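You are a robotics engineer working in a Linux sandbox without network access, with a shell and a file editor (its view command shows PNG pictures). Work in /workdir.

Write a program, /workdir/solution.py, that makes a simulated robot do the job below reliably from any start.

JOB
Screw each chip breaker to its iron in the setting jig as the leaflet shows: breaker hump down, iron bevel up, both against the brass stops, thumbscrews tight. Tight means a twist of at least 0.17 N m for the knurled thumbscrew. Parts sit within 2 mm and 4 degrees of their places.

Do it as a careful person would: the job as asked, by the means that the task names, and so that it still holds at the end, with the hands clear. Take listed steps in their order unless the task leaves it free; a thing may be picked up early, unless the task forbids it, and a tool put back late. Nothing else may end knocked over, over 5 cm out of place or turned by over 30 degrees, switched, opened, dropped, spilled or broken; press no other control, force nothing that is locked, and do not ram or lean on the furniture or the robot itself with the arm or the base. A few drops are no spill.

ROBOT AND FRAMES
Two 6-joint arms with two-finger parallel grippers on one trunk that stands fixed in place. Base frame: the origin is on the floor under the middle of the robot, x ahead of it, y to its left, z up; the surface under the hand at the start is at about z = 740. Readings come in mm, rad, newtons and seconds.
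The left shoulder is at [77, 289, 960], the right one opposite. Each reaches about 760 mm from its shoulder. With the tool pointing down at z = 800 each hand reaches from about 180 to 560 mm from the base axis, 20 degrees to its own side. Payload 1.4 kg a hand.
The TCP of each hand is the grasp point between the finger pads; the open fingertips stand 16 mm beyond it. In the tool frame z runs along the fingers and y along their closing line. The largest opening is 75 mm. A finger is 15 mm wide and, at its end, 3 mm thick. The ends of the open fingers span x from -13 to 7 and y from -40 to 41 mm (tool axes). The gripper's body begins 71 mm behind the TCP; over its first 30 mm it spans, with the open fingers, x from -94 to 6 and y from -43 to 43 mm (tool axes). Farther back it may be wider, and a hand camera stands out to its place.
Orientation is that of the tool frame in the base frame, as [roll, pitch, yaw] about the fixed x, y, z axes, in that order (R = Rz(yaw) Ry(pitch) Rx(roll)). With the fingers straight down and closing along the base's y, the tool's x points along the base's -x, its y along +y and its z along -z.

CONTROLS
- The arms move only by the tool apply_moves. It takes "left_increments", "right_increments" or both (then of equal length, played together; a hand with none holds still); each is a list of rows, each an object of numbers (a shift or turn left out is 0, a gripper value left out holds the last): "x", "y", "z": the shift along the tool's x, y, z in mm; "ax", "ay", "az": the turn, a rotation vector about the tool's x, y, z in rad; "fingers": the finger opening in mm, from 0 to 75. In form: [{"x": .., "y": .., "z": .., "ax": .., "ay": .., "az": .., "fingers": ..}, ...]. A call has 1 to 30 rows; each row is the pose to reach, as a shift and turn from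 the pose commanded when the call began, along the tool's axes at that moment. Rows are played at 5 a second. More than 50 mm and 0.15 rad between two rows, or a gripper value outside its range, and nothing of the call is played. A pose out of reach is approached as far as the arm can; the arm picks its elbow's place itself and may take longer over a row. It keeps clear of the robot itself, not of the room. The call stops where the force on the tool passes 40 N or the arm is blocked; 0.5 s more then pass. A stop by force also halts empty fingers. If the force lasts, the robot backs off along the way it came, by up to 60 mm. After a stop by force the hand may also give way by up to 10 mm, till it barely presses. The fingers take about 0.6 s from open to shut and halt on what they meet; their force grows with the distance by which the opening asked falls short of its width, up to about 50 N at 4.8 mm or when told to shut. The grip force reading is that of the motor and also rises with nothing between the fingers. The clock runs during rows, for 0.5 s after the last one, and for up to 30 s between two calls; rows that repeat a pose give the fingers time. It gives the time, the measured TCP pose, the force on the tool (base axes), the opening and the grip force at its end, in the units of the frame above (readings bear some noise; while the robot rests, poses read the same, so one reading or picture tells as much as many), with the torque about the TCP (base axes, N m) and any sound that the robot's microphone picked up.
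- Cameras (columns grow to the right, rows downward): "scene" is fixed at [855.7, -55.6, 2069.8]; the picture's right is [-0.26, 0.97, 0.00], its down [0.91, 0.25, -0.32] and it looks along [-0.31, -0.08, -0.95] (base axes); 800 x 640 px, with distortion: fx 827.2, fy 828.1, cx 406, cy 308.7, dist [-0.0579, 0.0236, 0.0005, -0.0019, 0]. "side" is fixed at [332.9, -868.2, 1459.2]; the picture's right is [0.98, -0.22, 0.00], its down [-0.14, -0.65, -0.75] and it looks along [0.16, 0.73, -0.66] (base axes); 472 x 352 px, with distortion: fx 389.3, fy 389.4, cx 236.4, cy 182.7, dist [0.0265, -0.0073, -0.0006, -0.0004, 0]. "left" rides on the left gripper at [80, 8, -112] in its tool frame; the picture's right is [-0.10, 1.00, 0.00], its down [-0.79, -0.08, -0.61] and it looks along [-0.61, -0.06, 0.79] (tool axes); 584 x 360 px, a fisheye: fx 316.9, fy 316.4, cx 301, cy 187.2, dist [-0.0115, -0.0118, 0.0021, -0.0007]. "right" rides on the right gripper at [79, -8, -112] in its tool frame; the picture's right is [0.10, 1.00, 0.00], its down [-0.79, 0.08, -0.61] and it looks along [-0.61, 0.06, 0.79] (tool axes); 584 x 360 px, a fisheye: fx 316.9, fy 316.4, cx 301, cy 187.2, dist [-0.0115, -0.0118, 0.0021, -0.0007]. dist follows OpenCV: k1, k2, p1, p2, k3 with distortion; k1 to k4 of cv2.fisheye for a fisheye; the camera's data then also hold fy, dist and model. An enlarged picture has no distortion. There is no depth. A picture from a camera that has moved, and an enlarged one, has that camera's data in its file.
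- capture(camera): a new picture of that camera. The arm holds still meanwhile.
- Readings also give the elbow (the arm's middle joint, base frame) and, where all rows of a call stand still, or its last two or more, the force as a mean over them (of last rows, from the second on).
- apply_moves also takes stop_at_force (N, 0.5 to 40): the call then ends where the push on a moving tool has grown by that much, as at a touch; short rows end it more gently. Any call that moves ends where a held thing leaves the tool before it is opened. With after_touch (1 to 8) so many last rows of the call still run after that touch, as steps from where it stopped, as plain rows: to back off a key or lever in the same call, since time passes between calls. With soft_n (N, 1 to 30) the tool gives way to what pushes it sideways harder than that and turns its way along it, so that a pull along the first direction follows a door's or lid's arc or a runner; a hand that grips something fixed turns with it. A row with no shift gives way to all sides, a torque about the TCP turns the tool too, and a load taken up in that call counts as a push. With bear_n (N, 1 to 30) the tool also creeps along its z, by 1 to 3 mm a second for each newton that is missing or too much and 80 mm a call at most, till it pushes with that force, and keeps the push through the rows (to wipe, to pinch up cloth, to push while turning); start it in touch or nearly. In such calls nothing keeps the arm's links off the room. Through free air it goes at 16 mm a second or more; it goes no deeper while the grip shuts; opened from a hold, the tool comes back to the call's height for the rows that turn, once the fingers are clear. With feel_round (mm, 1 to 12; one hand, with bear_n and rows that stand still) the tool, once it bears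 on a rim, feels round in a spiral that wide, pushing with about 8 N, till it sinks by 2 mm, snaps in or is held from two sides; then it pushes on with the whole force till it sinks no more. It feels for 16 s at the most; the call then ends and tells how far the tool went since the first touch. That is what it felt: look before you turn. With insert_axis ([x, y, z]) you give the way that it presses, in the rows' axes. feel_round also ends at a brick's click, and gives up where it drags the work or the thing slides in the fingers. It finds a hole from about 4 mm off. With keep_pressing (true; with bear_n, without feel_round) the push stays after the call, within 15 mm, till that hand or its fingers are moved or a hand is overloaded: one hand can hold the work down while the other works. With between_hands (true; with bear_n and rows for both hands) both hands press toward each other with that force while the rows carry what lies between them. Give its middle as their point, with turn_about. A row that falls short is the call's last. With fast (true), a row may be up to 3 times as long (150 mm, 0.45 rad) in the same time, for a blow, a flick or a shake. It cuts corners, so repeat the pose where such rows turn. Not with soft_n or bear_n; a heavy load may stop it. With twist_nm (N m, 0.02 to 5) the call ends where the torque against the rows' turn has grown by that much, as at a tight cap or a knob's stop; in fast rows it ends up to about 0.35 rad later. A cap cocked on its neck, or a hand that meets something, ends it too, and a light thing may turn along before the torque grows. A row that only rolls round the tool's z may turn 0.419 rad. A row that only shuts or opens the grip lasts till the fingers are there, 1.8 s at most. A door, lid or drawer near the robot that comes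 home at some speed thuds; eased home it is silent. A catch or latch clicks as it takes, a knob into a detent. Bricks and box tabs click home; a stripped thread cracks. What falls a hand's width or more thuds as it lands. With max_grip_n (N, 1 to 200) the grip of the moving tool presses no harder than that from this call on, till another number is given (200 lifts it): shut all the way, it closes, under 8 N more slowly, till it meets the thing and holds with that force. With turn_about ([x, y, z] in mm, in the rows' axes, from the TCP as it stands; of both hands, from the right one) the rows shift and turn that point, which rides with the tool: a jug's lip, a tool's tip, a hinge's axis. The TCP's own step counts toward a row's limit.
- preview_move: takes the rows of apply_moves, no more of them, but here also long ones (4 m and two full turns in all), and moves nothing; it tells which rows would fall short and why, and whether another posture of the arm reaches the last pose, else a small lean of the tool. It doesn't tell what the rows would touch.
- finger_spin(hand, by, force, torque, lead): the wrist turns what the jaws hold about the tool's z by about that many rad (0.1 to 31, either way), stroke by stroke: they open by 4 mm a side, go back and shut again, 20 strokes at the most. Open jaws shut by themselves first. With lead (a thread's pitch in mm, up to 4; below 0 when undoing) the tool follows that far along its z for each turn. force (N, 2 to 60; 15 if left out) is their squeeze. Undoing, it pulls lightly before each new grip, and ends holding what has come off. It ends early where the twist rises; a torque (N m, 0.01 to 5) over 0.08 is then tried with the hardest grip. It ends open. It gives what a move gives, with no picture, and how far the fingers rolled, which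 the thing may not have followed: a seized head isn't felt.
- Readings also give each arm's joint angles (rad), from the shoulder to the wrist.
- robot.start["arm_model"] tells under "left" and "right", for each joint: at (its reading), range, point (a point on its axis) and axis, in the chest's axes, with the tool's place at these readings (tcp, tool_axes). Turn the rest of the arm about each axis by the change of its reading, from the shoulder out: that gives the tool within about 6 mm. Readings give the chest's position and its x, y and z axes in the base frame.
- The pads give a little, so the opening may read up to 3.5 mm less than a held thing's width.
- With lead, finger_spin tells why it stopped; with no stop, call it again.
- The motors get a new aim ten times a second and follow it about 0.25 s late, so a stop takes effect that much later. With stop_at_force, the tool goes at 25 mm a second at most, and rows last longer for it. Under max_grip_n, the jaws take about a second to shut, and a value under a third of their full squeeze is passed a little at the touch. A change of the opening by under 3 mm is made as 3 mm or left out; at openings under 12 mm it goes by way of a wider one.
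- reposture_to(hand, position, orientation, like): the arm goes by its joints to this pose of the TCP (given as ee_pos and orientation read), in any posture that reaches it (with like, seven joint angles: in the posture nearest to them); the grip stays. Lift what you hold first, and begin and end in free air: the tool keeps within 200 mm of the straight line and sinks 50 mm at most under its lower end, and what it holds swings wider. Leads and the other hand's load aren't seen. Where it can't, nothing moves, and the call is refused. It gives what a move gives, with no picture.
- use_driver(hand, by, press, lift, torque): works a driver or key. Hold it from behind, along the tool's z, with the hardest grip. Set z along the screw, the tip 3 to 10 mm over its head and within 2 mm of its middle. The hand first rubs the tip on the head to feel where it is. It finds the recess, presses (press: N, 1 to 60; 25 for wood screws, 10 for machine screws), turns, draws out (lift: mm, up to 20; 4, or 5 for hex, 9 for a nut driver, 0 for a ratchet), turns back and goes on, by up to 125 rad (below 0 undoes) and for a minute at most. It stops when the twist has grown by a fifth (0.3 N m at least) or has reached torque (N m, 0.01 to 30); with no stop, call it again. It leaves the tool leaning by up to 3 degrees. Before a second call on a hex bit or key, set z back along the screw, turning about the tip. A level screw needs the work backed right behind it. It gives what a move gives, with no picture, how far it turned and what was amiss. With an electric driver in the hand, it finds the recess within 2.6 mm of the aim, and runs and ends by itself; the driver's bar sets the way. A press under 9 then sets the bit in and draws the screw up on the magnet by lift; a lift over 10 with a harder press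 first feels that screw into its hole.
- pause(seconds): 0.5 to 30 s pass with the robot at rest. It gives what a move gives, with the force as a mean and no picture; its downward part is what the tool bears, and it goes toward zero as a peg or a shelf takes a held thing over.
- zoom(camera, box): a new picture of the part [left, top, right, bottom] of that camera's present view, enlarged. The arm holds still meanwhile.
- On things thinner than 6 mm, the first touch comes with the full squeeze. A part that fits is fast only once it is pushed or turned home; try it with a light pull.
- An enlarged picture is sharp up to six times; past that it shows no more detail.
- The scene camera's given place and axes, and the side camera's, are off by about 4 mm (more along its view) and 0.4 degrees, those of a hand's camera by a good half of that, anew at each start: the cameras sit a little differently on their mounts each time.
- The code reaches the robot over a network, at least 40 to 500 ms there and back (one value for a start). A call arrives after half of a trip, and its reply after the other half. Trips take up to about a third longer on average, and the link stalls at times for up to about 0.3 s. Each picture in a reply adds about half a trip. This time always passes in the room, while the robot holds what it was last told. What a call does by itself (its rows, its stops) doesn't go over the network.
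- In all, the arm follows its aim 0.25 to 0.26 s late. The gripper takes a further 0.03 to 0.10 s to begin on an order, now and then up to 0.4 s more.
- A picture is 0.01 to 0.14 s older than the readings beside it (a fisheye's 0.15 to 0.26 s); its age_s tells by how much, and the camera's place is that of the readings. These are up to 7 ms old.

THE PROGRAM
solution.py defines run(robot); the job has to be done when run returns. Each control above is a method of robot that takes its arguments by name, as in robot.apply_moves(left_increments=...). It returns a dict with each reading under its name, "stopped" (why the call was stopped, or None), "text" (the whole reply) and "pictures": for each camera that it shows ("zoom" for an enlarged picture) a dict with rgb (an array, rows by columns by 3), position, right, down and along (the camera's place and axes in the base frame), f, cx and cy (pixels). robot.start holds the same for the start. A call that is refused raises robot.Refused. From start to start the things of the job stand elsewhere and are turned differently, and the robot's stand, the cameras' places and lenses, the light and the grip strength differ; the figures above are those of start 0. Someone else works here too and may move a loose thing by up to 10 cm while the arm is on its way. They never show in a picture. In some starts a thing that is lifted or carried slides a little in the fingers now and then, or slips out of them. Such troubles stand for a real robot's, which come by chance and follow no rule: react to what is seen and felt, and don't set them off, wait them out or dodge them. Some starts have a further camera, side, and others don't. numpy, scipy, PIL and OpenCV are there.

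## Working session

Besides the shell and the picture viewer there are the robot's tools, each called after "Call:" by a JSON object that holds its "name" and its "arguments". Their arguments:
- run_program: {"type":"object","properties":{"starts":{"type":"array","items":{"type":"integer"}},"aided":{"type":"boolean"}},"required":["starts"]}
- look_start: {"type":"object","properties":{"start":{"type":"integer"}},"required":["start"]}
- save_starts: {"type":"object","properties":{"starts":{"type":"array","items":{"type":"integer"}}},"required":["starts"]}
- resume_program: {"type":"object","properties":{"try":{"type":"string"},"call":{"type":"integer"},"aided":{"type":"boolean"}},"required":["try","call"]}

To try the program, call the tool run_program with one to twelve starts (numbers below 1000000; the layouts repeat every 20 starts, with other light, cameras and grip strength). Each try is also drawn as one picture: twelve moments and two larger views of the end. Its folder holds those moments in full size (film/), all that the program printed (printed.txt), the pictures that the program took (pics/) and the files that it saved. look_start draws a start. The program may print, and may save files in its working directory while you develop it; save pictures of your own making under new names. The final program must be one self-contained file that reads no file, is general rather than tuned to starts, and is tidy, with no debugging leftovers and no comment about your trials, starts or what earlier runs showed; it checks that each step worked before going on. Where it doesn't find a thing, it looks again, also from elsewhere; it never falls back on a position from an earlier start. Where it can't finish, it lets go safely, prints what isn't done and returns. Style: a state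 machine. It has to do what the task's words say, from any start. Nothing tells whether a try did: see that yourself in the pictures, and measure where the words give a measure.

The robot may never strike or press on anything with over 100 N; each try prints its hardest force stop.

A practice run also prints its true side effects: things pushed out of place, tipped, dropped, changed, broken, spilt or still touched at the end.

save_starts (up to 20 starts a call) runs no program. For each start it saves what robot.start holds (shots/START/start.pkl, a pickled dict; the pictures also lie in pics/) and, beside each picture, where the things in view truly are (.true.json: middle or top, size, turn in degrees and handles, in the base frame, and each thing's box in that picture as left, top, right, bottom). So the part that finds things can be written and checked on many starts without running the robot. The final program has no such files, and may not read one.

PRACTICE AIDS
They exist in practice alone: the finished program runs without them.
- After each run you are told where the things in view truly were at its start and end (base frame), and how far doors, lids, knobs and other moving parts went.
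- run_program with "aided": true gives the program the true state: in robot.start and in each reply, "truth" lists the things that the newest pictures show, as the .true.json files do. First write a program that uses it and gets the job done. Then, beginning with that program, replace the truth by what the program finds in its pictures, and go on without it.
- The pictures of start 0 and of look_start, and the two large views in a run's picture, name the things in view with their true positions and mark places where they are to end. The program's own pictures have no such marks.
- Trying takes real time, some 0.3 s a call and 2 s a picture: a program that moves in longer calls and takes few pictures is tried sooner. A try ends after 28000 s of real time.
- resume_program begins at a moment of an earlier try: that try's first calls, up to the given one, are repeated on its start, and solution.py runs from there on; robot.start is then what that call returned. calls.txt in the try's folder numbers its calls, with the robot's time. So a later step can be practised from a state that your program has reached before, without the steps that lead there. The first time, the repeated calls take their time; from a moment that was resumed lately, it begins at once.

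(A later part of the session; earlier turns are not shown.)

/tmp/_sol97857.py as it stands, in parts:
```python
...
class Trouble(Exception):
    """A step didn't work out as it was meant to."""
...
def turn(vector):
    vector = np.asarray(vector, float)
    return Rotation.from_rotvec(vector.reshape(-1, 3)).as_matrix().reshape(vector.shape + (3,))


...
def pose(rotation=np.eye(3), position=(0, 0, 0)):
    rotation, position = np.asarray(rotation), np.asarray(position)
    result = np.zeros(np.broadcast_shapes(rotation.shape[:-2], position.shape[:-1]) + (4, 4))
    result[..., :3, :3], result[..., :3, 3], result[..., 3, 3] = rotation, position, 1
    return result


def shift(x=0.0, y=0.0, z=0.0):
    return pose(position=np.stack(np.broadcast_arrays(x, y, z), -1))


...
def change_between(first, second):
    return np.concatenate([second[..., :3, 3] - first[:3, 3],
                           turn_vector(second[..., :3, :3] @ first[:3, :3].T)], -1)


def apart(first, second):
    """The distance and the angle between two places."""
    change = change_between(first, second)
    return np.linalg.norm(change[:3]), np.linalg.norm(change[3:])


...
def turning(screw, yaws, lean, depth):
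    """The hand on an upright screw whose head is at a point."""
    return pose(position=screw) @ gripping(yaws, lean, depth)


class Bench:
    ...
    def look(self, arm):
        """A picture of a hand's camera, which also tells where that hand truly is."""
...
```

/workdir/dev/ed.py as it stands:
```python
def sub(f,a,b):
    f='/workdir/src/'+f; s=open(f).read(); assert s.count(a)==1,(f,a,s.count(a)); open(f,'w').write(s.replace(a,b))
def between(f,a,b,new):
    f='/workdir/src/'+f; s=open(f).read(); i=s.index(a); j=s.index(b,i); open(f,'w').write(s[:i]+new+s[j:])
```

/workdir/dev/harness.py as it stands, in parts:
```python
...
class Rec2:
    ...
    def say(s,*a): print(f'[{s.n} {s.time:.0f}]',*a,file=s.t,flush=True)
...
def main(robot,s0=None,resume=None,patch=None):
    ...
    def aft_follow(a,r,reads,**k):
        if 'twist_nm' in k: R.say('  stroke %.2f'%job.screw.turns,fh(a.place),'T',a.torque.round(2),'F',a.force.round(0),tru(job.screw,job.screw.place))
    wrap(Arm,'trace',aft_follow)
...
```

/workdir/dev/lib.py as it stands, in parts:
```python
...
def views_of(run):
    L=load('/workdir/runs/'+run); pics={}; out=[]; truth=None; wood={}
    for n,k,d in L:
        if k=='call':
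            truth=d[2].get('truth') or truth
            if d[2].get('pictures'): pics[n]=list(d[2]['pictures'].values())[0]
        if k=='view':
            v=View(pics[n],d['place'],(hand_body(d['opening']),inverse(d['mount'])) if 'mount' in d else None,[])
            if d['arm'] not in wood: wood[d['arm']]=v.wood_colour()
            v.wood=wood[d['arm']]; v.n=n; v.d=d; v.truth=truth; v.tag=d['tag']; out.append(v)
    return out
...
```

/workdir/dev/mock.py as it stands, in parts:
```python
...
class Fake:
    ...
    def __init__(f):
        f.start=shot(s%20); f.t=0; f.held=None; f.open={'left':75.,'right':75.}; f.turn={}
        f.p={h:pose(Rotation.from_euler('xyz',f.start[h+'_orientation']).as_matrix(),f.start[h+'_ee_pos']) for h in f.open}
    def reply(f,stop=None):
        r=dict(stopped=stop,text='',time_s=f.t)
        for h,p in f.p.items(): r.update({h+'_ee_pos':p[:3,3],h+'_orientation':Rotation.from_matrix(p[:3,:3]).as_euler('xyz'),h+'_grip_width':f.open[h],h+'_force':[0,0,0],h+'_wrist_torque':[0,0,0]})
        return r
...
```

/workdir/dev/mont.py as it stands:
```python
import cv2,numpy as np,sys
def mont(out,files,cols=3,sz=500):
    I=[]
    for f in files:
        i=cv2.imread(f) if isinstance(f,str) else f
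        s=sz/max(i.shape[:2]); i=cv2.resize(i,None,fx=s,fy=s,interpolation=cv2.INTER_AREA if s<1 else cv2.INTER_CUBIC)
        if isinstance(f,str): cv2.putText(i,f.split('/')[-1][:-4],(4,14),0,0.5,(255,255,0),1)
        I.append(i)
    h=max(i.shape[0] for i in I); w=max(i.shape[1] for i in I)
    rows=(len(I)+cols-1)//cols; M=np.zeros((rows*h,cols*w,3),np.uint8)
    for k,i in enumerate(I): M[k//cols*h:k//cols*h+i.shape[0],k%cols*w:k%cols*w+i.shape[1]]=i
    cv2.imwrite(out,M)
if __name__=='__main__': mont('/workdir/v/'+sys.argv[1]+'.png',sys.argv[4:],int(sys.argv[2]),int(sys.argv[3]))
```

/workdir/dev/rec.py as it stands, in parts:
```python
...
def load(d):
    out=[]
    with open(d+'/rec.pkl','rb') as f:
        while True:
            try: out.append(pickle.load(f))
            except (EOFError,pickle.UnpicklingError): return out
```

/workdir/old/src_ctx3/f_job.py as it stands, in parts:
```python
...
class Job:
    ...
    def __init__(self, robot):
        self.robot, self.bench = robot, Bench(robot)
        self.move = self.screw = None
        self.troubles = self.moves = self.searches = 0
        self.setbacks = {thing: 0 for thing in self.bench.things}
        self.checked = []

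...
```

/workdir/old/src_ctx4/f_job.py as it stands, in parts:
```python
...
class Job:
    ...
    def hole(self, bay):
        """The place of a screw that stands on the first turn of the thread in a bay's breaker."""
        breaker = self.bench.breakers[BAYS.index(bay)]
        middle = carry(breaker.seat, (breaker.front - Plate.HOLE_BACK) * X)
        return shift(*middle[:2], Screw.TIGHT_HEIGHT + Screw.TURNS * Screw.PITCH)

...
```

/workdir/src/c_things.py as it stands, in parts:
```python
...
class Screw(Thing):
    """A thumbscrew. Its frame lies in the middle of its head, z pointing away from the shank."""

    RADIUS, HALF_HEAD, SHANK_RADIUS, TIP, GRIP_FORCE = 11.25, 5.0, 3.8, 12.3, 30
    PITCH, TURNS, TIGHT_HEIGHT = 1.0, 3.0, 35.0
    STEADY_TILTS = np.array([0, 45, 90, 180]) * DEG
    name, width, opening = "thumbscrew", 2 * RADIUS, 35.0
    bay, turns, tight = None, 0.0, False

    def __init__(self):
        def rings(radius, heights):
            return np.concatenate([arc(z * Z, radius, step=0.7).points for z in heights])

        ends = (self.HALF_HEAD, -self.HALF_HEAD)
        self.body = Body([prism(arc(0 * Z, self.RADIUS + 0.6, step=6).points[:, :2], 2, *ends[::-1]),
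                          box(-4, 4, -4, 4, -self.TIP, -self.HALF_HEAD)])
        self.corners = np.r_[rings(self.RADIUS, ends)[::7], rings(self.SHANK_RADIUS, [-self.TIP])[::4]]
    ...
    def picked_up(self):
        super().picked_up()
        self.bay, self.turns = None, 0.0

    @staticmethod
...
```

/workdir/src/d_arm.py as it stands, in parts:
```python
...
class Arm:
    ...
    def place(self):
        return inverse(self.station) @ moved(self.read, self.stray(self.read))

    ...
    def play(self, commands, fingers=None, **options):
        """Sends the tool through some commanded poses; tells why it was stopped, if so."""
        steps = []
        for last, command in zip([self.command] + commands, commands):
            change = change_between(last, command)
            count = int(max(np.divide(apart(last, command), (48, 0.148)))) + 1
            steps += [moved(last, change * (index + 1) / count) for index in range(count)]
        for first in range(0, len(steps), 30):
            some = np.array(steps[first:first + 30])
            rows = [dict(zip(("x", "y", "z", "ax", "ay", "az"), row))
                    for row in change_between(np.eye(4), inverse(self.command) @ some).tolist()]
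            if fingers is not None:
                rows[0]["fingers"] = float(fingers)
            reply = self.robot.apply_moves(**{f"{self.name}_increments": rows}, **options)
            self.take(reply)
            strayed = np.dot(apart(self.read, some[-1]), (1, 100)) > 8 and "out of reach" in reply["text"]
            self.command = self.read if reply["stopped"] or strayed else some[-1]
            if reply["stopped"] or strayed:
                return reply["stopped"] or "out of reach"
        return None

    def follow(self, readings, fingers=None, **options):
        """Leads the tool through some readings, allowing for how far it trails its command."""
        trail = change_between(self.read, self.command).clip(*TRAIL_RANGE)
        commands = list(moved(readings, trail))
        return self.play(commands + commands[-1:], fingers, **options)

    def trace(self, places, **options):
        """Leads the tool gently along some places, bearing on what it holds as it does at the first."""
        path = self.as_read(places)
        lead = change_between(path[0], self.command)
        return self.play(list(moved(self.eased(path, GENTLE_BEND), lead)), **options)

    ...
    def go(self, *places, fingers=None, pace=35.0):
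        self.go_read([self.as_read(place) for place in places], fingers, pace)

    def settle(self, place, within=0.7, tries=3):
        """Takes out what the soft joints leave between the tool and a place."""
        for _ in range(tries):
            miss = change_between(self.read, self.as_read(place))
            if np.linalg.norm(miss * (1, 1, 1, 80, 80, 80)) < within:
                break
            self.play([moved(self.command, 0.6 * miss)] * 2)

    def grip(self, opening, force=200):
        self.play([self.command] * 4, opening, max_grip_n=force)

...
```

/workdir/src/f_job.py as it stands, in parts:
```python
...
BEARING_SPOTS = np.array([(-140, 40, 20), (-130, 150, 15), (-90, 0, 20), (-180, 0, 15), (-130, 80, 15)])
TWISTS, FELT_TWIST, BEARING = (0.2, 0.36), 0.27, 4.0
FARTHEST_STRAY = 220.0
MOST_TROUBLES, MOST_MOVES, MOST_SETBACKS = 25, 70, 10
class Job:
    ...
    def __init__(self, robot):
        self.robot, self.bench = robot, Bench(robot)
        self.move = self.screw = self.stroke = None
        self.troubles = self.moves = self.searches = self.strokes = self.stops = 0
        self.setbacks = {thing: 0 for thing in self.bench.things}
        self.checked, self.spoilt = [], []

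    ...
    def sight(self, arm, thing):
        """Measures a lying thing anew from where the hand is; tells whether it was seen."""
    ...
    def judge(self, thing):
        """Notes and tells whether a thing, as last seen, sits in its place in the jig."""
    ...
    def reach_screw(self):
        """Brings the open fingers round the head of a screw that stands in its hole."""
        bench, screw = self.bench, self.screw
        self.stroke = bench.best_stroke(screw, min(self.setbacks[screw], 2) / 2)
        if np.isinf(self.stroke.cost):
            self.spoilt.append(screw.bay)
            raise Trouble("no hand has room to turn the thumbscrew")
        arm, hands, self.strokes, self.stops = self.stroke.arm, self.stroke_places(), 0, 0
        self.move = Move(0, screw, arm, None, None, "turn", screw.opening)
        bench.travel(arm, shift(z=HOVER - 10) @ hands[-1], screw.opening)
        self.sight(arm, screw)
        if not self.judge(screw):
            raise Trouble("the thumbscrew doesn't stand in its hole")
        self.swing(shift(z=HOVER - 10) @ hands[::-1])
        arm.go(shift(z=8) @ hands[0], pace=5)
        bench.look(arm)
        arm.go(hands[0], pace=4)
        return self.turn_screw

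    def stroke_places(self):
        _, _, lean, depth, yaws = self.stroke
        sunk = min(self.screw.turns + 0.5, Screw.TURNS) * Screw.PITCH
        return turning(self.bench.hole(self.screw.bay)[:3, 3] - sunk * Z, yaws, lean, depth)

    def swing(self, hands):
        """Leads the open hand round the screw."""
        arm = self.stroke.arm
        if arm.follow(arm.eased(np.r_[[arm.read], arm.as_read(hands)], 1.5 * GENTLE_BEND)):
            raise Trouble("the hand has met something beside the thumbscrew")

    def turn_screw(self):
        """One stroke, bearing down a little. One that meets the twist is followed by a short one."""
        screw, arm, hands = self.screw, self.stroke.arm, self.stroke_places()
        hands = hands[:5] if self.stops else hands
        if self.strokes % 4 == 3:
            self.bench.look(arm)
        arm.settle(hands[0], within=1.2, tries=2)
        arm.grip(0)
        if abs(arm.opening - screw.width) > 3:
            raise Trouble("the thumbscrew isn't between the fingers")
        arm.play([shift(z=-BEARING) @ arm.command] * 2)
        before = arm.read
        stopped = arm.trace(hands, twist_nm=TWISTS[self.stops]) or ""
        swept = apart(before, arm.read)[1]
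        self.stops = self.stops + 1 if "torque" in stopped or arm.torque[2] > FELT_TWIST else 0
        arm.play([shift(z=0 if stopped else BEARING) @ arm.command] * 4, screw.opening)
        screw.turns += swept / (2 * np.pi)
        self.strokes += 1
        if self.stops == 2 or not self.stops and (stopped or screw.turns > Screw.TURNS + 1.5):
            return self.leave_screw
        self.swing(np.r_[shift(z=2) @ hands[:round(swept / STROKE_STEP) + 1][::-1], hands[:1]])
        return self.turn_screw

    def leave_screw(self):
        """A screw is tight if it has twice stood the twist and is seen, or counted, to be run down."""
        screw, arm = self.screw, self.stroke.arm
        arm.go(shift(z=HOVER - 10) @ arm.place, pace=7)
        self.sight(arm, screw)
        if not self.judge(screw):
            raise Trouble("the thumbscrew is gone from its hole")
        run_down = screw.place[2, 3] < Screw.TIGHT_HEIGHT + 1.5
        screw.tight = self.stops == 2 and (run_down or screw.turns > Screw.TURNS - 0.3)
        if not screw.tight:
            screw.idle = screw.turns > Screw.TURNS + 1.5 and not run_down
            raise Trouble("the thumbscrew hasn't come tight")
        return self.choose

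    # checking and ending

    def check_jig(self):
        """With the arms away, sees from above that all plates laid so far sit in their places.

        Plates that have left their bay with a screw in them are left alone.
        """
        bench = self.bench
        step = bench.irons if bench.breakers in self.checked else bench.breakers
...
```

```bash
cd /workdir/dev; cat > t23.py <<'E'
from lib import *
import sys
run,a,b,side=sys.argv[1],int(sys.argv[2]),int(sys.argv[3]),sys.argv[4]
L=[(n,d) for n,k,d in load('/workdir/runs/'+run) if k=='call']
def rd(r): return pose(Rotation.from_euler('xyz',r[side+'_orientation']).as_matrix(),r[side+'_ee_pos'])
cmd=None; 
for n,(name,k,r) in L:
    if side+'_ee_pos' not in r: continue
    read=rd(r)
    if name=='apply_moves' and side+'_increments' in k:
        rows=k[side+'_increments']; w=rows[-1]
        if cmd is None: cmd=read
        else: cmd=cmd@pose(turn(np.array([w['ax'],w['ay'],w['az']])),[w['x'],w['y'],w['z']])
        if r['stopped']: cmd=read
        if a<=n<=b:
            c=change_between(read,cmd)
            print(n,len(rows),'f%s'%rows[0].get('fingers','-'),'read',read[:3,3].round(1),'yaw%.0f'%(np.arctan2(-read[0,1],read[1,1])/DEG),'lead',c[:3].round(1),(c[3:]/DEG).round(1),'F',np.round(r[side+'_force']),'T',np.round(r[side+'_wrist_torque'],2),'S' if r['stopped'] else '')
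E
python3 t23.py 035_start106 880 937 right
```

```text
880 4 f35.0 read [ 503.2 -216.7  789.4] yaw35 lead [-4.3  1.1 -2.7] [ 0.2  1.2 -1.1] F [ 2. -1.  6.] T [0.03 0.14 0.03] 
881 7 f- read [ 505.5 -211.2  789.2] yaw57 lead [-7.9 -2.1 -3.5] [-0.6  1.7 -0.3] F [3. 0. 6.] T [ 0.08  0.13 -0.07] 
884 2 f- read [ 505.  -211.9  788.9] yaw57 lead [-9.8 -3.6 -4.3] [-1.   2.3 -0.1] F [3. 0. 7.] T [ 0.07  0.22 -0.09] 
885 2 f- read [ 504.6 -213.   788.7] yaw58 lead [-11.7  -4.3  -5.1] [-1.   2.6 -0.4] F [4. 1. 9.] T [ 0.06  0.2  -0.02] 
886 4 f0.0 read [ 501.7 -212.   788.3] yaw58 lead [-8.8 -5.3 -4.7] [-1.3  1.9 -0.3] F [1. 1. 9.] T [0.02 0.09 0.  ] 
887 2 f- read [ 501.9 -212.3  787.3] yaw58 lead [-9.  -5.  -7.7] [-1.4  1.9 -0.3] F [ 4.  3. 17.] T [-0.09  0.35 -0.05] 
888 19 f- read [ 506.2 -217.   790.1] yaw-11 lead [0. 0. 0.] [0. 0. 0.] F [2. 1. 4.] T [-0.16 -0.02 -0.11] S
889 4 f35.0 read [ 505.1 -217.4  790. ] yaw-11 lead [1.1 0.4 0.1] [ 0.3 -0.1 -0.1] F [2. 0. 4.] T [ 0.    0.1  -0.03] 
890 14 f- read [ 508.9 -211.3  789.9] yaw58 lead [-6.5 -3.1 -2.5] [-0.6  1.8 -0.1] F [-2. -0.  5.] T [ 0.05  0.06 -0.04] 
891 2 f- read [ 507.9 -211.9  789.4] yaw58 lead [-10.1  -4.6  -3.7] [-1.   2.7 -0.3] F [-1.  0.  7.] T [ 0.07  0.08 -0.04] 
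892 2 f- read [ 507.6 -212.5  789. ] yaw58 lead [-13.7  -5.8  -4.6] [-1.4  3.3 -0.6] F [4. 2. 8.] T [ 0.1   0.12 -0.04] 
893 4 f0.0 read [ 503.1 -209.7  788.4] yaw58 lead [-9.2 -8.6 -4. ] [-2.2  2.2 -0.8] F [-2.  2.  8.] T [0.   0.11 0.02] 
894 2 f- read [ 503.2 -209.8  787.9] yaw58 lead [-9.3 -8.5 -7.5] [-2.2  2.2 -0.8] F [-0.  2. 13.] T [-0.02  0.21  0.  ] 
895 4 f- read [ 506.  -211.8  788.4] yaw35 lead [-12.2  -7.4  -7.3] [-1.6  3.1 -1.2] F [ 5.  1. 12.] T [0.15 0.45 0.21] 
896 4 f35.0 read [ 507.7 -214.9  789.1] yaw35 lead [-13.9  -4.3  -4. ] [-1.2  3.5 -1.1] F [-0. -1.  8.] T [0.1  0.09 0.01] 
897 7 f- read [ 506.7 -214.1  788.6] yaw57 lead [-9.4 -4.7 -3.5] [-0.9  2.4 -0.2] F [-1.  0.  6.] T [ 0.05  0.1  -0.04] 
898 2 f- read [ 506.2 -214.3  789. ] yaw57 lead [-12.2  -5.   -4.8] [-1.   3.1 -0.1] F [4. 2. 9.] T [ 0.07  0.19 -0.06] 
899 2 f- read [ 505.8 -214.3  788.7] yaw58 lead [-14.7  -5.3  -5.7] [-1.1  3.7 -0.2] F [ 4.  2. 10.] T [ 0.    0.25 -0.06] 
900 4 f0.0 read [ 501.3 -212.5  788. ] yaw58 lead [-10.2  -7.1  -5. ] [-1.4  2.5 -0.2] F [0. 2. 9.] T [-0.04  0.08 -0.06] 
901 2 f- read [ 501.2 -212.5  786.9] yaw58 lead [-10.1  -7.1  -7.9] [-1.4  2.6 -0.2] F [-2.  2. 15.] T [-0.02  0.08 -0.05] 
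902 19 f- read [ 506.2 -214.6  790. ] yaw10 lead [0. 0. 0.] [0. 0. 0.] F [-6. -0.  3.] T [-0.09 -0.11 -0.1 ] S
903 4 f35.0 read [ 505.9 -212.7  789.8] yaw10 lead [ 0.3 -1.9  0.2] [-0.3 -0.3 -0.2] F [-3.  1.  3.] T [-0.04  0.   -0.05] 
904 11 f- read [ 507.1 -212.8  789.6] yaw58 lead [-5.5 -3.9 -2.4] [-1.   1.3 -0.3] F [2. 2. 6.] T [ 0.01  0.15 -0.08] 
905 2 f- read [ 506.4 -212.9  789.2] yaw58 lead [-8.3 -5.  -3.6] [-1.4  1.9 -0.5] F [1. 1. 7.] T [ 0.04  0.15 -0.04] 
906 2 f- read [ 505.8 -213.   788.9] yaw58 lead [-10.8  -6.1  -4.6] [-1.6  2.6 -0.9] F [ 4.  3. 10.] T [ 0.04  0.2  -0.07] 
907 4 f0.0 read [ 502.2 -211.6  788.5] yaw58 lead [-7.2 -7.5 -4.2] [-1.8  1.5 -0.8] F [-2.  2.  8.] T [ 0.07  0.09 -0.04] 
908 2 f- read [ 502.3 -211.2  787.6] yaw58 lead [-7.3 -7.9 -7.3] [-1.8  1.6 -0.9] F [ 1.  2. 14.] T [0.13 0.25 0.  ] 
909 4 f- read [ 504.3 -213.2  787.9] yaw35 lead [-9.3 -6.8 -6.9] [-1.6  2.1 -1.1] F [ 3.  1. 15.] T [0.26 0.36 0.15] 
910 4 f35.0 read [ 505.9 -216.6  788.9] yaw35 lead [-10.9  -3.4  -3.9] [-1.   2.4 -1. ] F [-2.  0.  7.] T [ 0.11  0.11 -0.02] 
911 7 f- read [ 506.9 -214.5  788.5] yaw57 lead [-9.6 -3.7 -3.6] [-1.   2.2 -0.3] F [5. 2. 7.] T [ 0.03  0.19 -0.11] 
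914 2 f- read [ 505.9 -214.5  788.2] yaw58 lead [-12.2  -5.3  -4.5] [-1.3  2.8 -0.7] F [-3.  1.  8.] T [ 0.06  0.13 -0.07] 
915 2 f- read [ 505.7 -214.7  788.3] yaw58 lead [-14.9  -6.8  -5.6] [-1.5  3.4 -0.8] F [ 6.  3. 11.] T [ 0.07  0.23 -0.11] 
916 4 f0.0 read [ 501.5 -212.7  787.8] yaw58 lead [-10.7  -8.8  -5.1] [-2.1  2.  -1. ] F [-1.  3. 10.] T [-0.03 -0.15 -0.05] 
917 2 f- read [ 501.8 -213.1  786.9] yaw58 lead [-11.   -8.4  -8.2] [-2.1  2.1 -1. ] F [ 1.  4. 17.] T [-0.13 -0.07 -0.05] 
918 19 f- read [ 506.9 -215.7  790. ] yaw-3 lead [0. 0. 0.] [0. 0. 0.] F [2. 1. 3.] T [-0.12 -0.11 -0.09] S
919 4 f35.0 read [ 507.  -215.2  790.1] yaw-3 lead [-0.1 -0.5 -0.1] [-0.3  0.2 -0.1] F [3. 1. 4.] T [-0.06  0.06 -0.05] 
920 13 f- read [ 508.1 -214.   789.7] yaw58 lead [-7.2 -3.8 -3.3] [-1.1  1.9 -0.2] F [4. 1. 6.] T [ 0.02  0.18 -0.06] 
921 2 f- read [ 507.2 -214.8  788.7] yaw58 lead [-10.6  -5.   -4.3] [-1.3  2.6 -0.5] F [-1.  1.  8.] T [ 0.02  0.16 -0.02] 
922 2 f- read [ 506.5 -215.1  788.6] yaw58 lead [-13.6  -6.2  -5.6] [-1.6  3.6 -0.5] F [ 5.  3. 10.] T [ 0.01  0.22 -0.11] 
923 4 f0.0 read [ 502. -212.  788.] yaw58 lead [-9.1 -9.3 -5. ] [-2.4  2.2 -0.8] F [-2.  2.  8.] T [ 0.09 -0.12  0.  ] 
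924 2 f- read [ 502.1 -212.   787.1] yaw58 lead [-9.2 -9.3 -8.1] [-2.4  2.2 -0.8] F [-3.  2. 15.] T [ 0.05 -0.06 -0.05] 
925 4 f- read [ 503.7 -213.4  787.3] yaw35 lead [-10.7  -7.9  -7.5] [-1.9  2.5 -1.6] F [-4.  2. 15.] T [ 0.12 -0.19  0.17] 
926 4 f35.0 read [ 501.6 -210.8  788.6] yaw35 lead [ -8.6 -10.5  -4.8] [-2.4  2.3 -1.5] F [-1.  4.  9.] T [-0.07 -0.08  0.1 ] 
927 7 f- read [ 502.7 -215.   787.9] yaw56 lead [-5.7 -6.3 -3.5] [-1.6  1.4  0.2] F [0. 3. 7.] T [ 0.06  0.09 -0.07] 
928 2 f- read [ 502.6 -215.4  787.9] yaw57 lead [-6.6 -7.3 -4.5] [-1.7  1.6 -0. ] F [3. 3. 9.] T [ 0.01  0.24 -0.08] 
929 2 f- read [ 502.7 -215.6  787.6] yaw57 lead [-7.7 -8.2 -5.2] [-2.   1.6  0.2] F [ 1.  3. 11.] T [ 0.06  0.18 -0.12] 
930 4 f0.0 read [ 500.6 -215.5  787.7] yaw58 lead [-5.6 -8.3 -5.3] [-2.   1.3 -0.5] F [-3.  3. 11.] T [ 0.04 -0.14 -0.05] 
931 2 f- read [ 500.6 -215.3  786.8] yaw58 lead [-5.6 -8.5 -8.4] [-2.   1.4 -0.6] F [ 3.  3. 17.] T [ 0.03  0.23 -0.03] 
932 19 f- read [ 503.1 -215.4  789.5] yaw9 lead [0. 0. 0.] [0. 0. 0.] F [-3.  1.  4.] T [-0.08 -0.04 -0.06] S
933 4 f35.0 read [ 503.1 -215.5  789.6] yaw9 lead [ 0.   0.1 -0.1] [ 0.1  0.  -0. ] F [-2.  0.  2.] T [ 0.    0.04 -0.03] 
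934 11 f- read [ 509.3 -211.7  789.6] yaw58 lead [-8.3 -5.5 -3.4] [-1.2  2.1 -0.5] F [-1.  1.  6.] T [ 0.13  0.11 -0.08] 
935 2 f- read [ 508.  -212.5  789.1] yaw58 lead [-12.   -8.1  -4.9] [-2.   3.  -0.6] F [2. 2. 9.] T [ 0.05  0.2  -0.06] 
936 2 f- read [ 507.8 -213.4  788.6] yaw58 lead [-16.  -10.   -6.2] [-2.8  3.9 -0.7] F [ 4.  4. 10.] T [ 0.05  0.26 -0.1 ] 
937 4 f0.0 read [ 502.4 -210.   788. ] yaw58 lead [-10.6 -13.4  -5.6] [-3.4  2.7 -1. ] F [-0.  4. 10.] T [0.14 0.2  0.03] 
```

```bash
cd /workdir; sed -n '/^# -.*station/,$p' src/a_geometry.py | head -150
```

```text
# -------------------------------------------------------------------------------- station

Bay = namedtuple("Bay", "name y width iron_length setback tail_post")
BAYS = (Bay("narrow", 80.0, 41.0, 160.0, 1.0, -159.6),
        Bay("medium", 0.0, 51.0, 172.0, 1.5, -171.3),
        Bay("wide", -88.0, 57.0, 182.0, 2.0, -180.9))
JIG_TOP, BAR_TOP, POST_TOP, RAIL_TOP, HOLDER_TOP = 11.9, 23.5, 34.1, 16.0, 13.75
HOLDER_HOLES = np.array([(-270.3, y, 7.4) for y in (47.0, -5.0, -57.0)])
TABLE_EDGE_X, NEIGHBOURS_Y, NEIGHBOURS_TOP = -348, 410, 140


def bay_prisms(bay):
    y, half, tail = bay.y, bay.width / 2, bay.tail_post
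    prisms = []
    for bar, post in ((-26.15, -20.2), (-98.2, -94.2)):
        prisms.append(box(bar - 3.9, bar + 3.9, y - half, y + half, JIG_TOP, BAR_TOP, DARK))
        for side in (1, -1):
            outline = ((0.55, JIG_TOP), (7.9, JIG_TOP), (7.9, POST_TOP), (3.45, POST_TOP),
                       (0.55, 27.3))
            prisms.append(prism([(y + side * (half + out), z) for out, z in outline], 0,
                                post - 5.9, post + 5.9, DARK))
    prisms.append(box(-136.1, -118.9, y - half + 8.1, y + half - 8.1, JIG_TOP, 26.1, DARK))
    prisms.append(prism([(tail, JIG_TOP), (tail - 9.8, JIG_TOP), (tail - 9.8, POST_TOP),
                         (tail - 2.9, POST_TOP), (tail, 30.4)], 1, y - 11.9, y + 11.9, DARK))
    prisms.append(box(0, 12.5, y - half, y + half, JIG_TOP, 26.5, BRASS))
    prisms.append(prism([(bay.setback - 1, 26.5), (12.5, 26.5), (12.5, POST_TOP),
                         (bay.setback + 3.1, POST_TOP)], 1, y - half, y + half, BRASS))
    return prisms


def station_body():
    prisms = [box(-219.6, 22.2, -139.5, 129.3, 0, JIG_TOP, PALE),
              box(-286.2, -254.3, -80.0, 69.9, 0, HOLDER_TOP, DARK)]
    for bay in BAYS:
        prisms += bay_prisms(bay)
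    for low, high, rails in ((193.1, 281.8, (205.0, 269.9)), (-326.8, -202.8, (-314.7, -214.9))):
        prisms.append(box(-250.2, 18.3, low, high, 0, 6.5, DARK))
        for y in rails:
            prisms.append(box(-249.9, 19.2, y - 3.75, y + 3.75, 6.5, RAIL_TOP - 0.1, DARK))
            prisms.append(box(-249.9, 19.2, y - 3.75, y + 3.75, RAIL_TOP - 0.1, RAIL_TOP, RAIL))
    return Body(prisms)


def station_relief():
    heights = np.zeros(Relief.SIZE, np.float32)
    heights[:, NEIGHBOURS_Y - Relief.CORNER[1]:] = NEIGHBOURS_TOP
    for each in sorted(STATION.prisms, key=lambda each: each.corners[:, 2].max()):
        outline = np.int32(np.round(each.corners[:, :2] - Relief.CORNER))[:, ::-1].copy()
        cv2.fillConvexPoly(heights, cv2.convexHull(outline), each.corners[:, 2].max())
    for row, column in np.round(HOLDER_HOLES[:, :2] - Relief.CORNER).astype(int).tolist():
        cv2.circle(heights, (column, row), 4, HOLDER_HOLES[0, 2], -1)
    return Relief(heights)


STATION = station_body()
STATION_RELIEF = station_relief()
STATION_EDGES = STATION.edge_points(2.5)
LEAFLET = Body([prism([(25, 0), (260, 0), (260, 270), (120, 270)], 1, -340, 260)])


# ----------------------------------------------------------------------------------- hand

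FINGERTIP = 16.0
FINGER_OUTLINE = np.array([(7, 22, -58), (7, 16, -40), (7, 8, -20), (7, 4.5, 0), (7, 3, 16),
                           (-5, 3, 16), (-20, 4.5, 0), (-38, 8, -20), (-60, 16, -42),
                           (-103, 22, -57)])
HAND_CORNERS = np.array([*product((6, -48, -100), (-55, 0, 55), (-60, -90)),
                         *product((78, 104), (-20, 20), (-112, -138)),
                         *product((-90, 0), (-45, 45), (-150, -200)), (30, 0, -120), (55, 0, -120)])
LINE_OF_SIGHT = np.outer((0.4, 0.55, 0.7, 0.85), (79, 0, -112))
OPEN_HAND = np.array([*HAND_CORNERS, *LINE_OF_SIGHT, *product((7,), (-35, 35), (16, -10, -35)),
                      (-35, -35, -20), (-35, 35, -20)])
DECK = Body([box(-400, 161, -430, 430, 0, 860)])


def deck_room(places):
    """How far the hand and its camera's line of sight stay off the robot's own deck (base frame)."""
    return DECK.room(carry(places, OPEN_HAND)).min(-1) - 6


def hand_points(narrow, wide):
    """Points on the gripper and its camera, in tool axes, for all openings between two."""
    outline = np.concatenate([np.linspace(a, b, 4, endpoint=False)
                              for a, b in zip(FINGER_OUTLINE[:-1], FINGER_OUTLINE[1:])])
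    layers = [outline * (1, 0, 1) + narrow / 2 * Y, outline + wide / 2 * Y]
    finger = np.concatenate(layers + [sum(layers) / 2])
    return np.concatenate([finger, finger * (1, -1, 1), HAND_CORNERS])


def hand_body(opening):
    """A generous shell of the gripper, in tool axes: what it may hide from its camera."""
    prisms = [box(-110, 10, -60, 60, -140, -66), box(-110, 12, -110, 110, -140, -71)]
    inner = opening / 2 - 3
    for side in (1, -1):
        outline = ((0, 20), (9, 20), (18, -10), (45, -60), (45, -80), (0, -80))
        prisms.append(prism([(side * (inner + y), z) for y, z in outline], 0, -18, 11))
        prisms.append(prism([(11, 20), (-10, 20), (-55, -35), (-100, -55), (-100, -80), (11, -80)],
                            1, side * inner, side * (inner + 12)))
    return Body(prisms)
```

```bash
cd /workdir; ls runs/035_start106 runs/035_start106/film; sed -n '/^class Plate/,/def outlines/p' src/c_things.py | head -70
```

```text
runs/035_start106:
calls.txt
film
film.png
im
log.txt
pics
printed.txt
rec.pkl
solution.py

runs/035_start106/film:
00_0s.png
01_53s.png
02_110s.png
03_183s.png
04_263s.png
05_405s.png
06_616s.png
07_766s.png
08_947s.png
09_1172s.png
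10_1512s.png
11_1683s.png
class Plate(Thing):
    """A breaker or an iron. Its frame lies in the middle of its top face, x toward its edge."""

    THICKNESS, HOLE_BACK, SIZE_DOUBT, GRIP_FORCE = 3.0, 75.0, 0.005, 200

    def __init__(self, bay, is_iron):
        self.bay, self.is_iron, self.width, self.opening = bay, is_iron, bay.width, bay.width + 14
        self.name = f"{bay.name} {'iron' if is_iron else 'chip breaker'}"
        self.front, half = (bay.iron_length if is_iron else 118.0) / 2, bay.width / 2
        front, (taper, inset) = self.front, (24, 10) if is_iron else (16, 8)
        side = [(-front, half - inset), (taper - front, half), (front, half)]
        self.body = Body([prism(side + [(x, -y) for x, y in side[::-1]], 2, -self.THICKNESS, 0)])
        self.corners = self.body.prisms[0].corners
        self.seat = shift(bay.setback * is_iron - front - 0.4, bay.y,
                          BAR_TOP + self.THICKNESS * (1 + is_iron))

        flat = side[:2] + [(front - (6 if is_iron else 20), half)]
        rims = [rim([(x, y, 0) for x, y in flat[::-1]] + [(x, -y, 0) for x, y in flat])]
        if is_iron:
            back, mouth, gap = 36.25 - front, front - 34.0, 5.25
            rims += [arc((back, 0, 0), gap, np.pi / 2, 3 * np.pi / 2),
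                     arc((mouth, 0, 0), 8.0, -2.3, 2.3),
                     rim([(back, gap, 0), (mouth - 6, gap, 0)]),
                     rim([(mouth - 6, -gap, 0), (back, -gap, 0)])]
        else:
            back, mouth, gap = front - self.HOLE_BACK, front - self.HOLE_BACK, 4.0
            rims.append(arc((back, 0, 0), gap))
        ends = ((front, -self.THICKNESS), (front - 6, 0)) if is_iron else ((front, 0),)
        self.rims = [joined(rims + [rim([(x, -half, z), (x, half, z)])]) for x, z in ends]

        def face(step):
            points = level_grid((-front, front), (-half, half), 0.0, step).reshape(-1, 3)
            x, y, _ = points.T
            slot = is_iron & (np.hypot(x - x.clip(back, mouth), y) < gap)
            return points[(self.body.room(points) < 0.1) & ~slot]

        self.skin, self.dots = face(0.7), face(2.9)

        along, yaw, lean, depth = grid_of(
            np.arange(-60, 61, 4), (0, np.pi), np.array([-20, -10, 0, 10, 20, 28, 35, 42]) * DEG,
            (8.0, 5.5, 2.7))
        keep = (abs(along) < front - 24) & ((depth > 3) | (abs(lean) < 0.2))
        depth = np.where(depth > 3, depth, depth - 6 * abs(np.sin(lean)))
        self.holds = (shift(along, 0, -depth) @ gripping(yaw, lean, 0))[keep, None]
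        self.hold_costs = ((along / 30) ** 2 + np.maximum(abs(along) - 44, 0) / 2 + 2 * (lean - 12 * DEG) ** 2
                           + np.interp(depth, (2.7, 5.5, 8), (7, 0.5, 0)))[keep]

    def outlines(self, view, place):
```

```bash
cd /workdir/dev; cat > t24.py <<'E'
from lib import *
import sys
for run in sorted(glob.glob('/workdir/runs/03[345]_*')):
    run=run.split('/')[-1]
    try: L=[(n,d) for n,k,d in load('/workdir/runs/'+run) if k=='call']
    except Exception: continue
    F=[];T=[]
    for n,(name,k,r) in L:
        if name=='apply_moves' and 'twist_nm' in k:
            side='left' if 'left_increments' in k else 'right'
            F.append(r[side+'_gripper_force'])
            if not r['stopped']: T.append(r[side+'_wrist_torque'][2])
    if F: print(run,'grip %.1f'%np.median(F),'free T med %.2f sd %.2f min %.2f max %.2f'%(np.median(T),np.std(T),min(T),max(T)),len(T))
E
python3 t24.py; grep -il "strip\|crack" /workdir/runs/*/log.txt | head
```

```text
035_start102 grip 58.0 free T med 0.06 sd 0.03 min -0.01 max 0.17 31
035_start104 grip 58.0 free T med 0.06 sd 0.03 min 0.01 max 0.13 41
035_start105 grip 60.0 free T med 0.05 sd 0.02 min 0.00 max 0.11 27
035_start106 grip 53.0 free T med 0.11 sd 0.06 min 0.01 max 0.23 33
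035_start108 grip 56.0 free T med 0.06 sd 0.03 min -0.01 max 0.13 27
035_start109 grip 56.9 free T med 0.05 sd 0.02 min -0.01 max 0.10 27
035_start110 grip 58.0 free T med 0.06 sd 0.03 min 0.01 max 0.14 30
035_start111 grip 54.0 free T med 0.06 sd 0.02 min 0.02 max 0.12 27
035_start113 grip 56.9 free T med 0.06 sd 0.03 min -0.03 max 0.11 28
035_start114 grip 58.0 free T med 0.07 sd 0.02 min 0.03 max 0.09 18
```

```bash
cd /workdir; cp -r src old/src_ctx6; cd dev; cat > e1.py <<'E'
from ed import *
sub('f_job.py',"TWISTS, FELT_TWIST, BEARING = (0.2, 0.36), 0.27, 4.0\n","TURNING_GRIP, BEARING = 42.0, 4.0\n")
sub('f_job.py',"self.troubles = self.moves = self.searches = self.strokes = self.stops = 0","self.troubles = self.moves = self.searches = 0")
sub('f_job.py',"arm, hands, self.strokes, self.stops = self.stroke.arm, self.stroke_places(), 0, 0","arm, hands = self.stroke.arm, self.stroke_places()")
between('f_job.py',"    def stroke_places(self):","    def swing(self, hands):",'''    def stroke_places(self):
        """The hand's places along the next stroke, which is short once the screw is about home."""
        screw, (_, _, lean, depth, yaws) = self.screw, self.stroke
        sunk = min(screw.turns + 0.5, Screw.TURNS) * Screw.PITCH
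        steps = max(round((Screw.TURNS + 0.15 - screw.turns) * 2 * np.pi / STROKE_STEP), 6)
        return turning(self.bench.hole(screw.bay)[:3, 3] - sunk * Z, yaws[:steps + 1], lean, depth)

''')
between('f_job.py',"    def turn_screw(self):","    # checking and ending",'''    def turn_screw(self):
        """One stroke, bearing down a little. On a tight screw the pads slip, which limits the twist."""
        screw, arm, hands = self.screw, self.stroke.arm, self.stroke_places()
        if len(screw.twists) % 4 == 3:
            self.bench.look(arm)
        arm.settle(hands[0], within=1.2, tries=2)
        arm.grip(0, TURNING_GRIP)
        if not -5 < arm.opening - screw.width < 3:
            raise Trouble("the thumbscrew isn't between the fingers")
        arm.play([shift(z=-BEARING) @ arm.command] * 2)
        before = arm.read
        if arm.trace(hands):
            raise Trouble("the hand has met something while it turned the thumbscrew")
        screw.turned(apart(before, arm.read)[1], arm.torque[2])
        arm.play([shift(z=BEARING) @ arm.command] * 4, screw.opening)
        if screw.stands_twist or screw.turns > Screw.MOST_TURNS:
            return self.leave_screw
        self.swing(np.r_[shift(z=2) @ hands[::-1], hands[:1]])
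        return self.turn_screw

    def leave_screw(self):
        """Lifts the hand off the screw. One that neither sinks nor stands the twist has to be set anew."""
        screw, arm = self.screw, self.stroke.arm
        arm.go(shift(z=HOVER - 10) @ arm.place, pace=7)
        self.sight(arm, screw)
        if not self.judge(screw):
            raise Trouble("the thumbscrew is gone from its hole")
        screw.tight = screw.stands_twist
        if not screw.tight:
            screw.idle = screw.place[2, 3] > Screw.TIGHT_HEIGHT + 1.5
            raise Trouble("the thumbscrew hasn't come tight")
        return self.choose

''')
sub('c_things.py',"    PITCH, TURNS, TIGHT_HEIGHT = 1.0, 3.0, 35.0\n","    PITCH, TURNS, MOST_TURNS, TIGHT_HEIGHT, TIGHT_TWIST = 1.0, 3.0, 4.2, 35.0, 0.24\n")
sub('c_things.py',"    bay, turns, tight = None, 0.0, False\n","    bay, turns, twists, tight = None, 0.0, (), False\n")
sub('c_things.py',"""        self.bay, self.turns = None, 0.0
""",'''        self.bay, self.turns, self.twists = None, 0.0, ()

    def turned(self, angle, twist):
        """Notes a stroke, and the twist that was read at its end."""
        self.turns += angle / (2 * np.pi)
        self.twists += (twist,)

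    @property
    def stands_twist(self):
        """Whether it is run down and the last two strokes met a twist beyond the arm's own friction."""
        return self.turns > self.TURNS and min(self.twists[-2:]) - np.median(self.twists[:8]) > self.TIGHT_TWIST
''')
E
python3 e1.py; python3 - <<'E'
s=open('/workdir/dev/harness.py').read()
s=s.replace("if 'twist_nm' in k: R.say(","if True: R.say(")
open('/workdir/dev/harness.py','w').write(s)
E
cat mock.py | head -80; grep -n "def trace" -A6 ../src/d_arm.py
```

```text
# offline smoke test: ideal robot and ideal perception, with random drops
from harness import *
import harness
s=int(sys.argv[1]); DROP=float(sys.argv[2]) if len(sys.argv)>2 else 0; rng=np.random.default_rng(s); J=Jof(s); ST=pose(position=J)
os.makedirs(f'/workdir/runs/m_start{s}',exist_ok=True); os.chdir(f'/workdir/runs/m_start{s}'); cv2.imwrite=lambda *a: None
class Fake:
    class Refused(Exception): pass
    def __init__(f):
        f.start=shot(s%20); f.t=0; f.held=None; f.open={'left':75.,'right':75.}; f.turn={}
        f.p={h:pose(Rotation.from_euler('xyz',f.start[h+'_orientation']).as_matrix(),f.start[h+'_ee_pos']) for h in f.open}
    def reply(f,stop=None):
        r=dict(stopped=stop,text='',time_s=f.t)
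        for h,p in f.p.items(): r.update({h+'_ee_pos':p[:3,3],h+'_orientation':Rotation.from_matrix(p[:3,:3]).as_euler('xyz'),h+'_grip_width':f.open[h],h+'_force':[0,0,0],h+'_wrist_torque':[0,0,0]})
        return r
    def pause(f,seconds): f.t+=seconds; return f.reply()
    def capture(f,camera): return dict(f.reply(),pictures={camera:dict(f.start['pictures'][camera])})
    def zoom(f,camera,box): return dict(f.reply(),pictures={'zoom':dict(f.start['pictures'][camera])})
    def rest(f,t):
        g=STATION_RELIEF.with_points(np.concatenate([carry(T[x],x.skin) for x in T if x is not t])); p=T[t]
        if isinstance(t,Plate): T[t]=t.seat if apart(p,t.seat)[0]<7 else t.resting(p,g); return
        for b in BAYS:
            if apart(B.hole(b),p)[0]<5 and p[2,2]>.98: T[t]=B.hole(b)@shift(z=-min(3,f.turn.get(t,0))); return
        tilt=np.arccos(p[2,2].clip(-1,1))/DEG; new=0 if tilt<10 else 44 if tilt<69 else 90 if tilt<117 else 180
        T[t]=p=pose(turn_about(Z,np.arctan2(p[1,2],p[0,2]))@turn_about(Y,new*DEG),p[:3,3]); p[2,3]=t.resting_heights(p,g)
    def apply_moves(f,left_increments=None,right_increments=None,twist_nm=None,**k):
        h='left' if left_increments else 'right'; rows=left_increments or right_increments; assert 0<len(rows)<=30; p0=f.p[h]; f.t+=.2*len(rows)+.7
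        for r in rows:
            last=f.p[h]; f.p[h]=p0@pose(turn([r['ax'],r['ay'],r['az']]),[r['x'],r['y'],r['z']]); d=apart(last,f.p[h]); assert d[0]<50 and d[1]<.15,d
            hand=inverse(ST)@f.p[h]; tip=carry(hand,[1,0,16])
            if 'fingers' in r:
                assert 0<=r['fingers']<=75
                if f.held and r['fingers']>0 and f.held[0]==h: t=f.held[1]; f.held=None; f.rest(t)
                f.open[h]=r['fingers']
                if r['fingers']==0:
                    t=min(T,key=lambda t:t.body.room(carry(inverse(T[t]),tip-3*hand[:3,2])))
                    if t.body.room(carry(inverse(T[t]),tip))<9: f.held=(h,t,inverse(hand)@T[t]); f.open[h]=t.width
            if f.held and f.held[0]==h:
                t=f.held[1]
                if twist_nm:
                    f.turn[t]=f.turn.get(t,0)+d[1]/6.283
                    if f.turn[t]>3: return f.reply('torque')
                elif JOB.move.how=='turn': pass
                else:
                    T[t]=hand@f.held[2]
                    if d[0]>8 and rng.random()<DROP:
                        f.held=None; f.open[h]=0.; T[t]=moved(T[t],rng.normal(size=6)*(8,8,0,*([.1]*3 if isinstance(t,Plate) else [1]*3))); f.rest(t); return f.reply('the held thing left the tool')
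            elif JOB.move and JOB.move.how=='drag' and tip[2]<T[JOB.move.thing][2,3]: T[JOB.move.thing]=shift(x=.85*(f.p[h]-last)[0,3])@T[JOB.move.thing]
        return f.reply()
def seen(t,view,near,far=12):
    if isinstance(t,Plate): return Sighting(T[t].copy(),.9) if near is None or apart(near,T[t])[0]<far else Sighting(near,.1)
    x=min(B.screws,key=lambda x:apart(T[x],near)[0]); return Sighting(T[x].copy(),.85 if apart(T[x],near)[0]<far else .1)
REAL='real' in sys.argv
def both(cls,name,fake):
    real=getattr(cls,name); calls=[0]
    def g(self,*a,**k):
        calls[0]+=1
        if calls[0]%25==1 and sys._getframe(2).f_code.co_name!='sighting':
            try: r=real(self,*a,**k); name=='spots' and list(r)
            except Trouble: pass
        return fake(self,*a,**k)
    setattr(cls,name,g)
both(Thing,'measure',lambda t,v,p,sp:seen(t,v,p)); both(Screw,'measure',lambda t,v,p,sp:seen(t,v,p))
both(Plate,'sighting',lambda t,v,g,near=None:seen(t,v,near)); both(Screw,'sighting',lambda t,v,g,near,*a:seen(t,v,near))
both(Screw,'spots',lambda t,v,g:[T[x][:3,3] for x in B.screws if not any(y is not t and y.place is not None and apart(y.place,T[x])[0]<12 for y in B.screws)])
View.frames=lambda v,p,border=6: np.ones(np.shape(p)[:-1],bool)
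lib.match_station=lambda *a: Fit(np.zeros(6),np.eye(6)*1e4,100,.9); View.wood_colour=lambda v: np.array([180.,140,90]); lib.station_guesses=lambda p:[ST]
def patch(job,R):
    global T,B,JOB; JOB=job; B=job.bench; T={}; tr=shot_truth(s%20)
    for p in B.breakers+B.irons: T[p]=truth_plate(p,tr,J); T[p][2,3]=19
    for t,x in zip(B.screws,[x for x in tr if 'thumbscrew' in x['name']]):
        T[t]=p=pose(turn_about(Z,rng.uniform(0,6.3))@turn_about(Y,x['tilt']*DEG),x['centre']-J); p[2,3]=t.resting_heights(p,STATION_RELIEF)
def truth_plate(P,truth,J):
    t=[t for t in truth if t['name']==P.name.replace(' iron',' plane iron')][0]; c=np.array(t['centre'])-J; return pose(turn_about(Z,(t['yaw']+180)*DEG),(c[0],c[1],19))
main(Fake(),s,patch=patch)
212:    def trace(self, places, **options):
213-        """Leads the tool gently along some places, bearing on what it holds as it does at the first."""
214-        path = self.as_read(places)
215-        lead = change_between(path[0], self.command)
216-        return self.play(list(moved(self.eased(path, GENTLE_BEND), lead)), **options)
217-
218-    def go_read(self, goals, fingers=None, pace=35.0):
```

```bash
cd /workdir/dev; python3 - <<'E'
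s=open('mock.py').read()
s=s.replace("""                if twist_nm:
                    f.turn[t]=f.turn.get(t,0)+d[1]/6.283
                    if f.turn[t]>3: return f.reply('torque')
                elif JOB.move.how=='turn': pass
""","""                if JOB.move.how=='turn': f.turn[t]=f.turn.get(t,0)+d[1]/6.283
""")
s=s.replace("h+'_wrist_torque':[0,0,0]}","h+'_wrist_torque':[0,0,.5 if f.held and f.turn.get(f.held[1],0)>3.05 else 0]}")
open('mock.py','w').write(s)
from ed import *
sub('d_arm.py','def trace(self, places, **options):','def trace(self, places):')
sub('d_arm.py','GENTLE_BEND), lead)), **options)','GENTLE_BEND), lead)))')
sub('d_arm.py','def follow(self, readings, fingers=None, **options):','def follow(self, readings, fingers=None):')
sub('d_arm.py','commands + commands[-1:], fingers, **options)','commands + commands[-1:], fingers)')
E
python3 mock.py 4 0.01; ./sm m_start4; grep -c CRASH ../runs/m_start4/log.txt; grep stroke ../runs/m_start4/log.txt | tail -5 | cut -c1-100
cat > ../solution.py <<'E'
import sys; sys.path.insert(0,'/workdir/dev')
from harness import main
def run(robot): main(robot,106,resume=('035_start106',637))
E
```

```text
troubles 1 moves 16 seated 6 tight 3 t 1187
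m_start4 30:wBr 59:DnBl 73:nBr 102:DmBl 117:mBr 147:mIr 173:mIr 199:DwIr 209:wIr 235:DnIr 246:nIr 273:nIr <283 the held thing left the tool> [283 carry the right arm didn't get there: the held thing left the tool] 285:search 292:nIr 320:Sr 346:T 439:Sr 465:T 581:Sr 607:T END troubles 1 moves 16 tight 3 real 36 cpu 36 t=1187 learnfail 0
0
[680 1128]   stroke 2.38 (-80 3 44 yaw-28 lean27 cant0) T [0. 0. 0.] F [0. 0. 0.] 
[685 1142]   stroke 2.60 (-80 3 44 yaw-28 lean27 cant0) T [0. 0. 0.] F [0. 0. 0.] 
[690 1155]   stroke 2.82 (-80 3 44 yaw-28 lean27 cant0) T [0. 0. 0.] F [0. 0. 0.] 
[695 1166]   stroke 3.03 (-81 -1 44 yaw8 lean27 cant-0) T [0.  0.  0.5] F [0. 0. 0.] 
[702 1176]   stroke 3.15 (-81 -1 44 yaw14 lean27 cant0) T [0.  0.  0.5] F [0. 0. 0.] 
```

Call:
{"name": "resume_program", "arguments": {"try": "035_start106", "call": 637, "aided": true}}

```text
start 106: the program ran to its end; ended at 1624 s after 348 calls; force stops 0; side effects: none; picture: runs/036_start106/film.png
truly, at the start (base frame, mm): narrow chip breaker middle [460.0, 110.0, 756.0], turned -90.0 degrees; narrow plane iron middle [550.0, -400.0, 757.0], turned -90.0 degrees; medium chip breaker middle [550.0, 110.0, 756.0], turned -90.0 degrees; medium plane iron middle [370.0, -400.0, 757.0], turned -90.0 degrees; wide chip breaker middle [370.0, 110.0, 756.0], turned -90.0 degrees; wide plane iron middle [452.0, -399.0, 757.0], turned -94.0 degrees; knurled thumbscrew middle [262.0, 1.0, 749.0], turned -50.0 degrees; knurled thumbscrew middle [305.0, -135.0, 756.0], turned -90.0 degrees; knurled thumbscrew middle [303.0, -242.0, 749.0], turned -147.0 degrees; plane knob middle [460.0, 320.0, 774.0], turned -90.0 degrees; plane frog middle [345.0, 382.0, 752.0], turned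 -90.0 degrees; knurled handle bolt middle [560.0, 315.0, 812.0], turned -90.0 degrees; plane handle middle [460.0, 406.0, 805.0], turned -90.0 degrees; steel knob ring middle [335.0, 510.0, 744.0], turned -90.0 degrees
truly, at the end (base frame, mm): narrow chip breaker middle [516.0, -50.0, 764.0], turned -180.0 degrees; narrow plane iron middle [496.0, -50.0, 768.0], turned -180.0 degrees; medium chip breaker middle [515.0, -130.0, 764.0], turned -180.0 degrees; medium plane iron middle [491.0, -130.0, 768.0], turned 180.0 degrees; wide chip breaker middle [516.0, -218.0, 764.0], turned 180.0 degrees; wide plane iron middle [486.0, -218.0, 768.0], turned 180.0 degrees; knurled thumbscrew middle [500.0, -50.0, 771.0], turned -7.0 degrees; knurled thumbscrew middle [500.0, -218.0, 771.0], turned 70.0 degrees; knurled thumbscrew middle [499.0, -130.0, 771.0], turned 32.0 degrees; plane frog middle [345.0, 382.0, 752.0], turned -90.0 degrees; steel knob ring middle [335.0, 510.0, 744.0], turned -90.0 degrees; plane handle middle [460.0, 406.0, 805.0], turned -90.0 degrees; plane knob middle [460.0, 320.0, 774.0], turned -90.0 degrees; grey plane body middle [460.0, 640.0, 776.0], turned -90.0 degrees; knurled handle bolt middle [560.0, 315.0, 812.0], turned -90.0 degrees
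troubles 5 moves 15 seated 6 tight 3 t 1623
```

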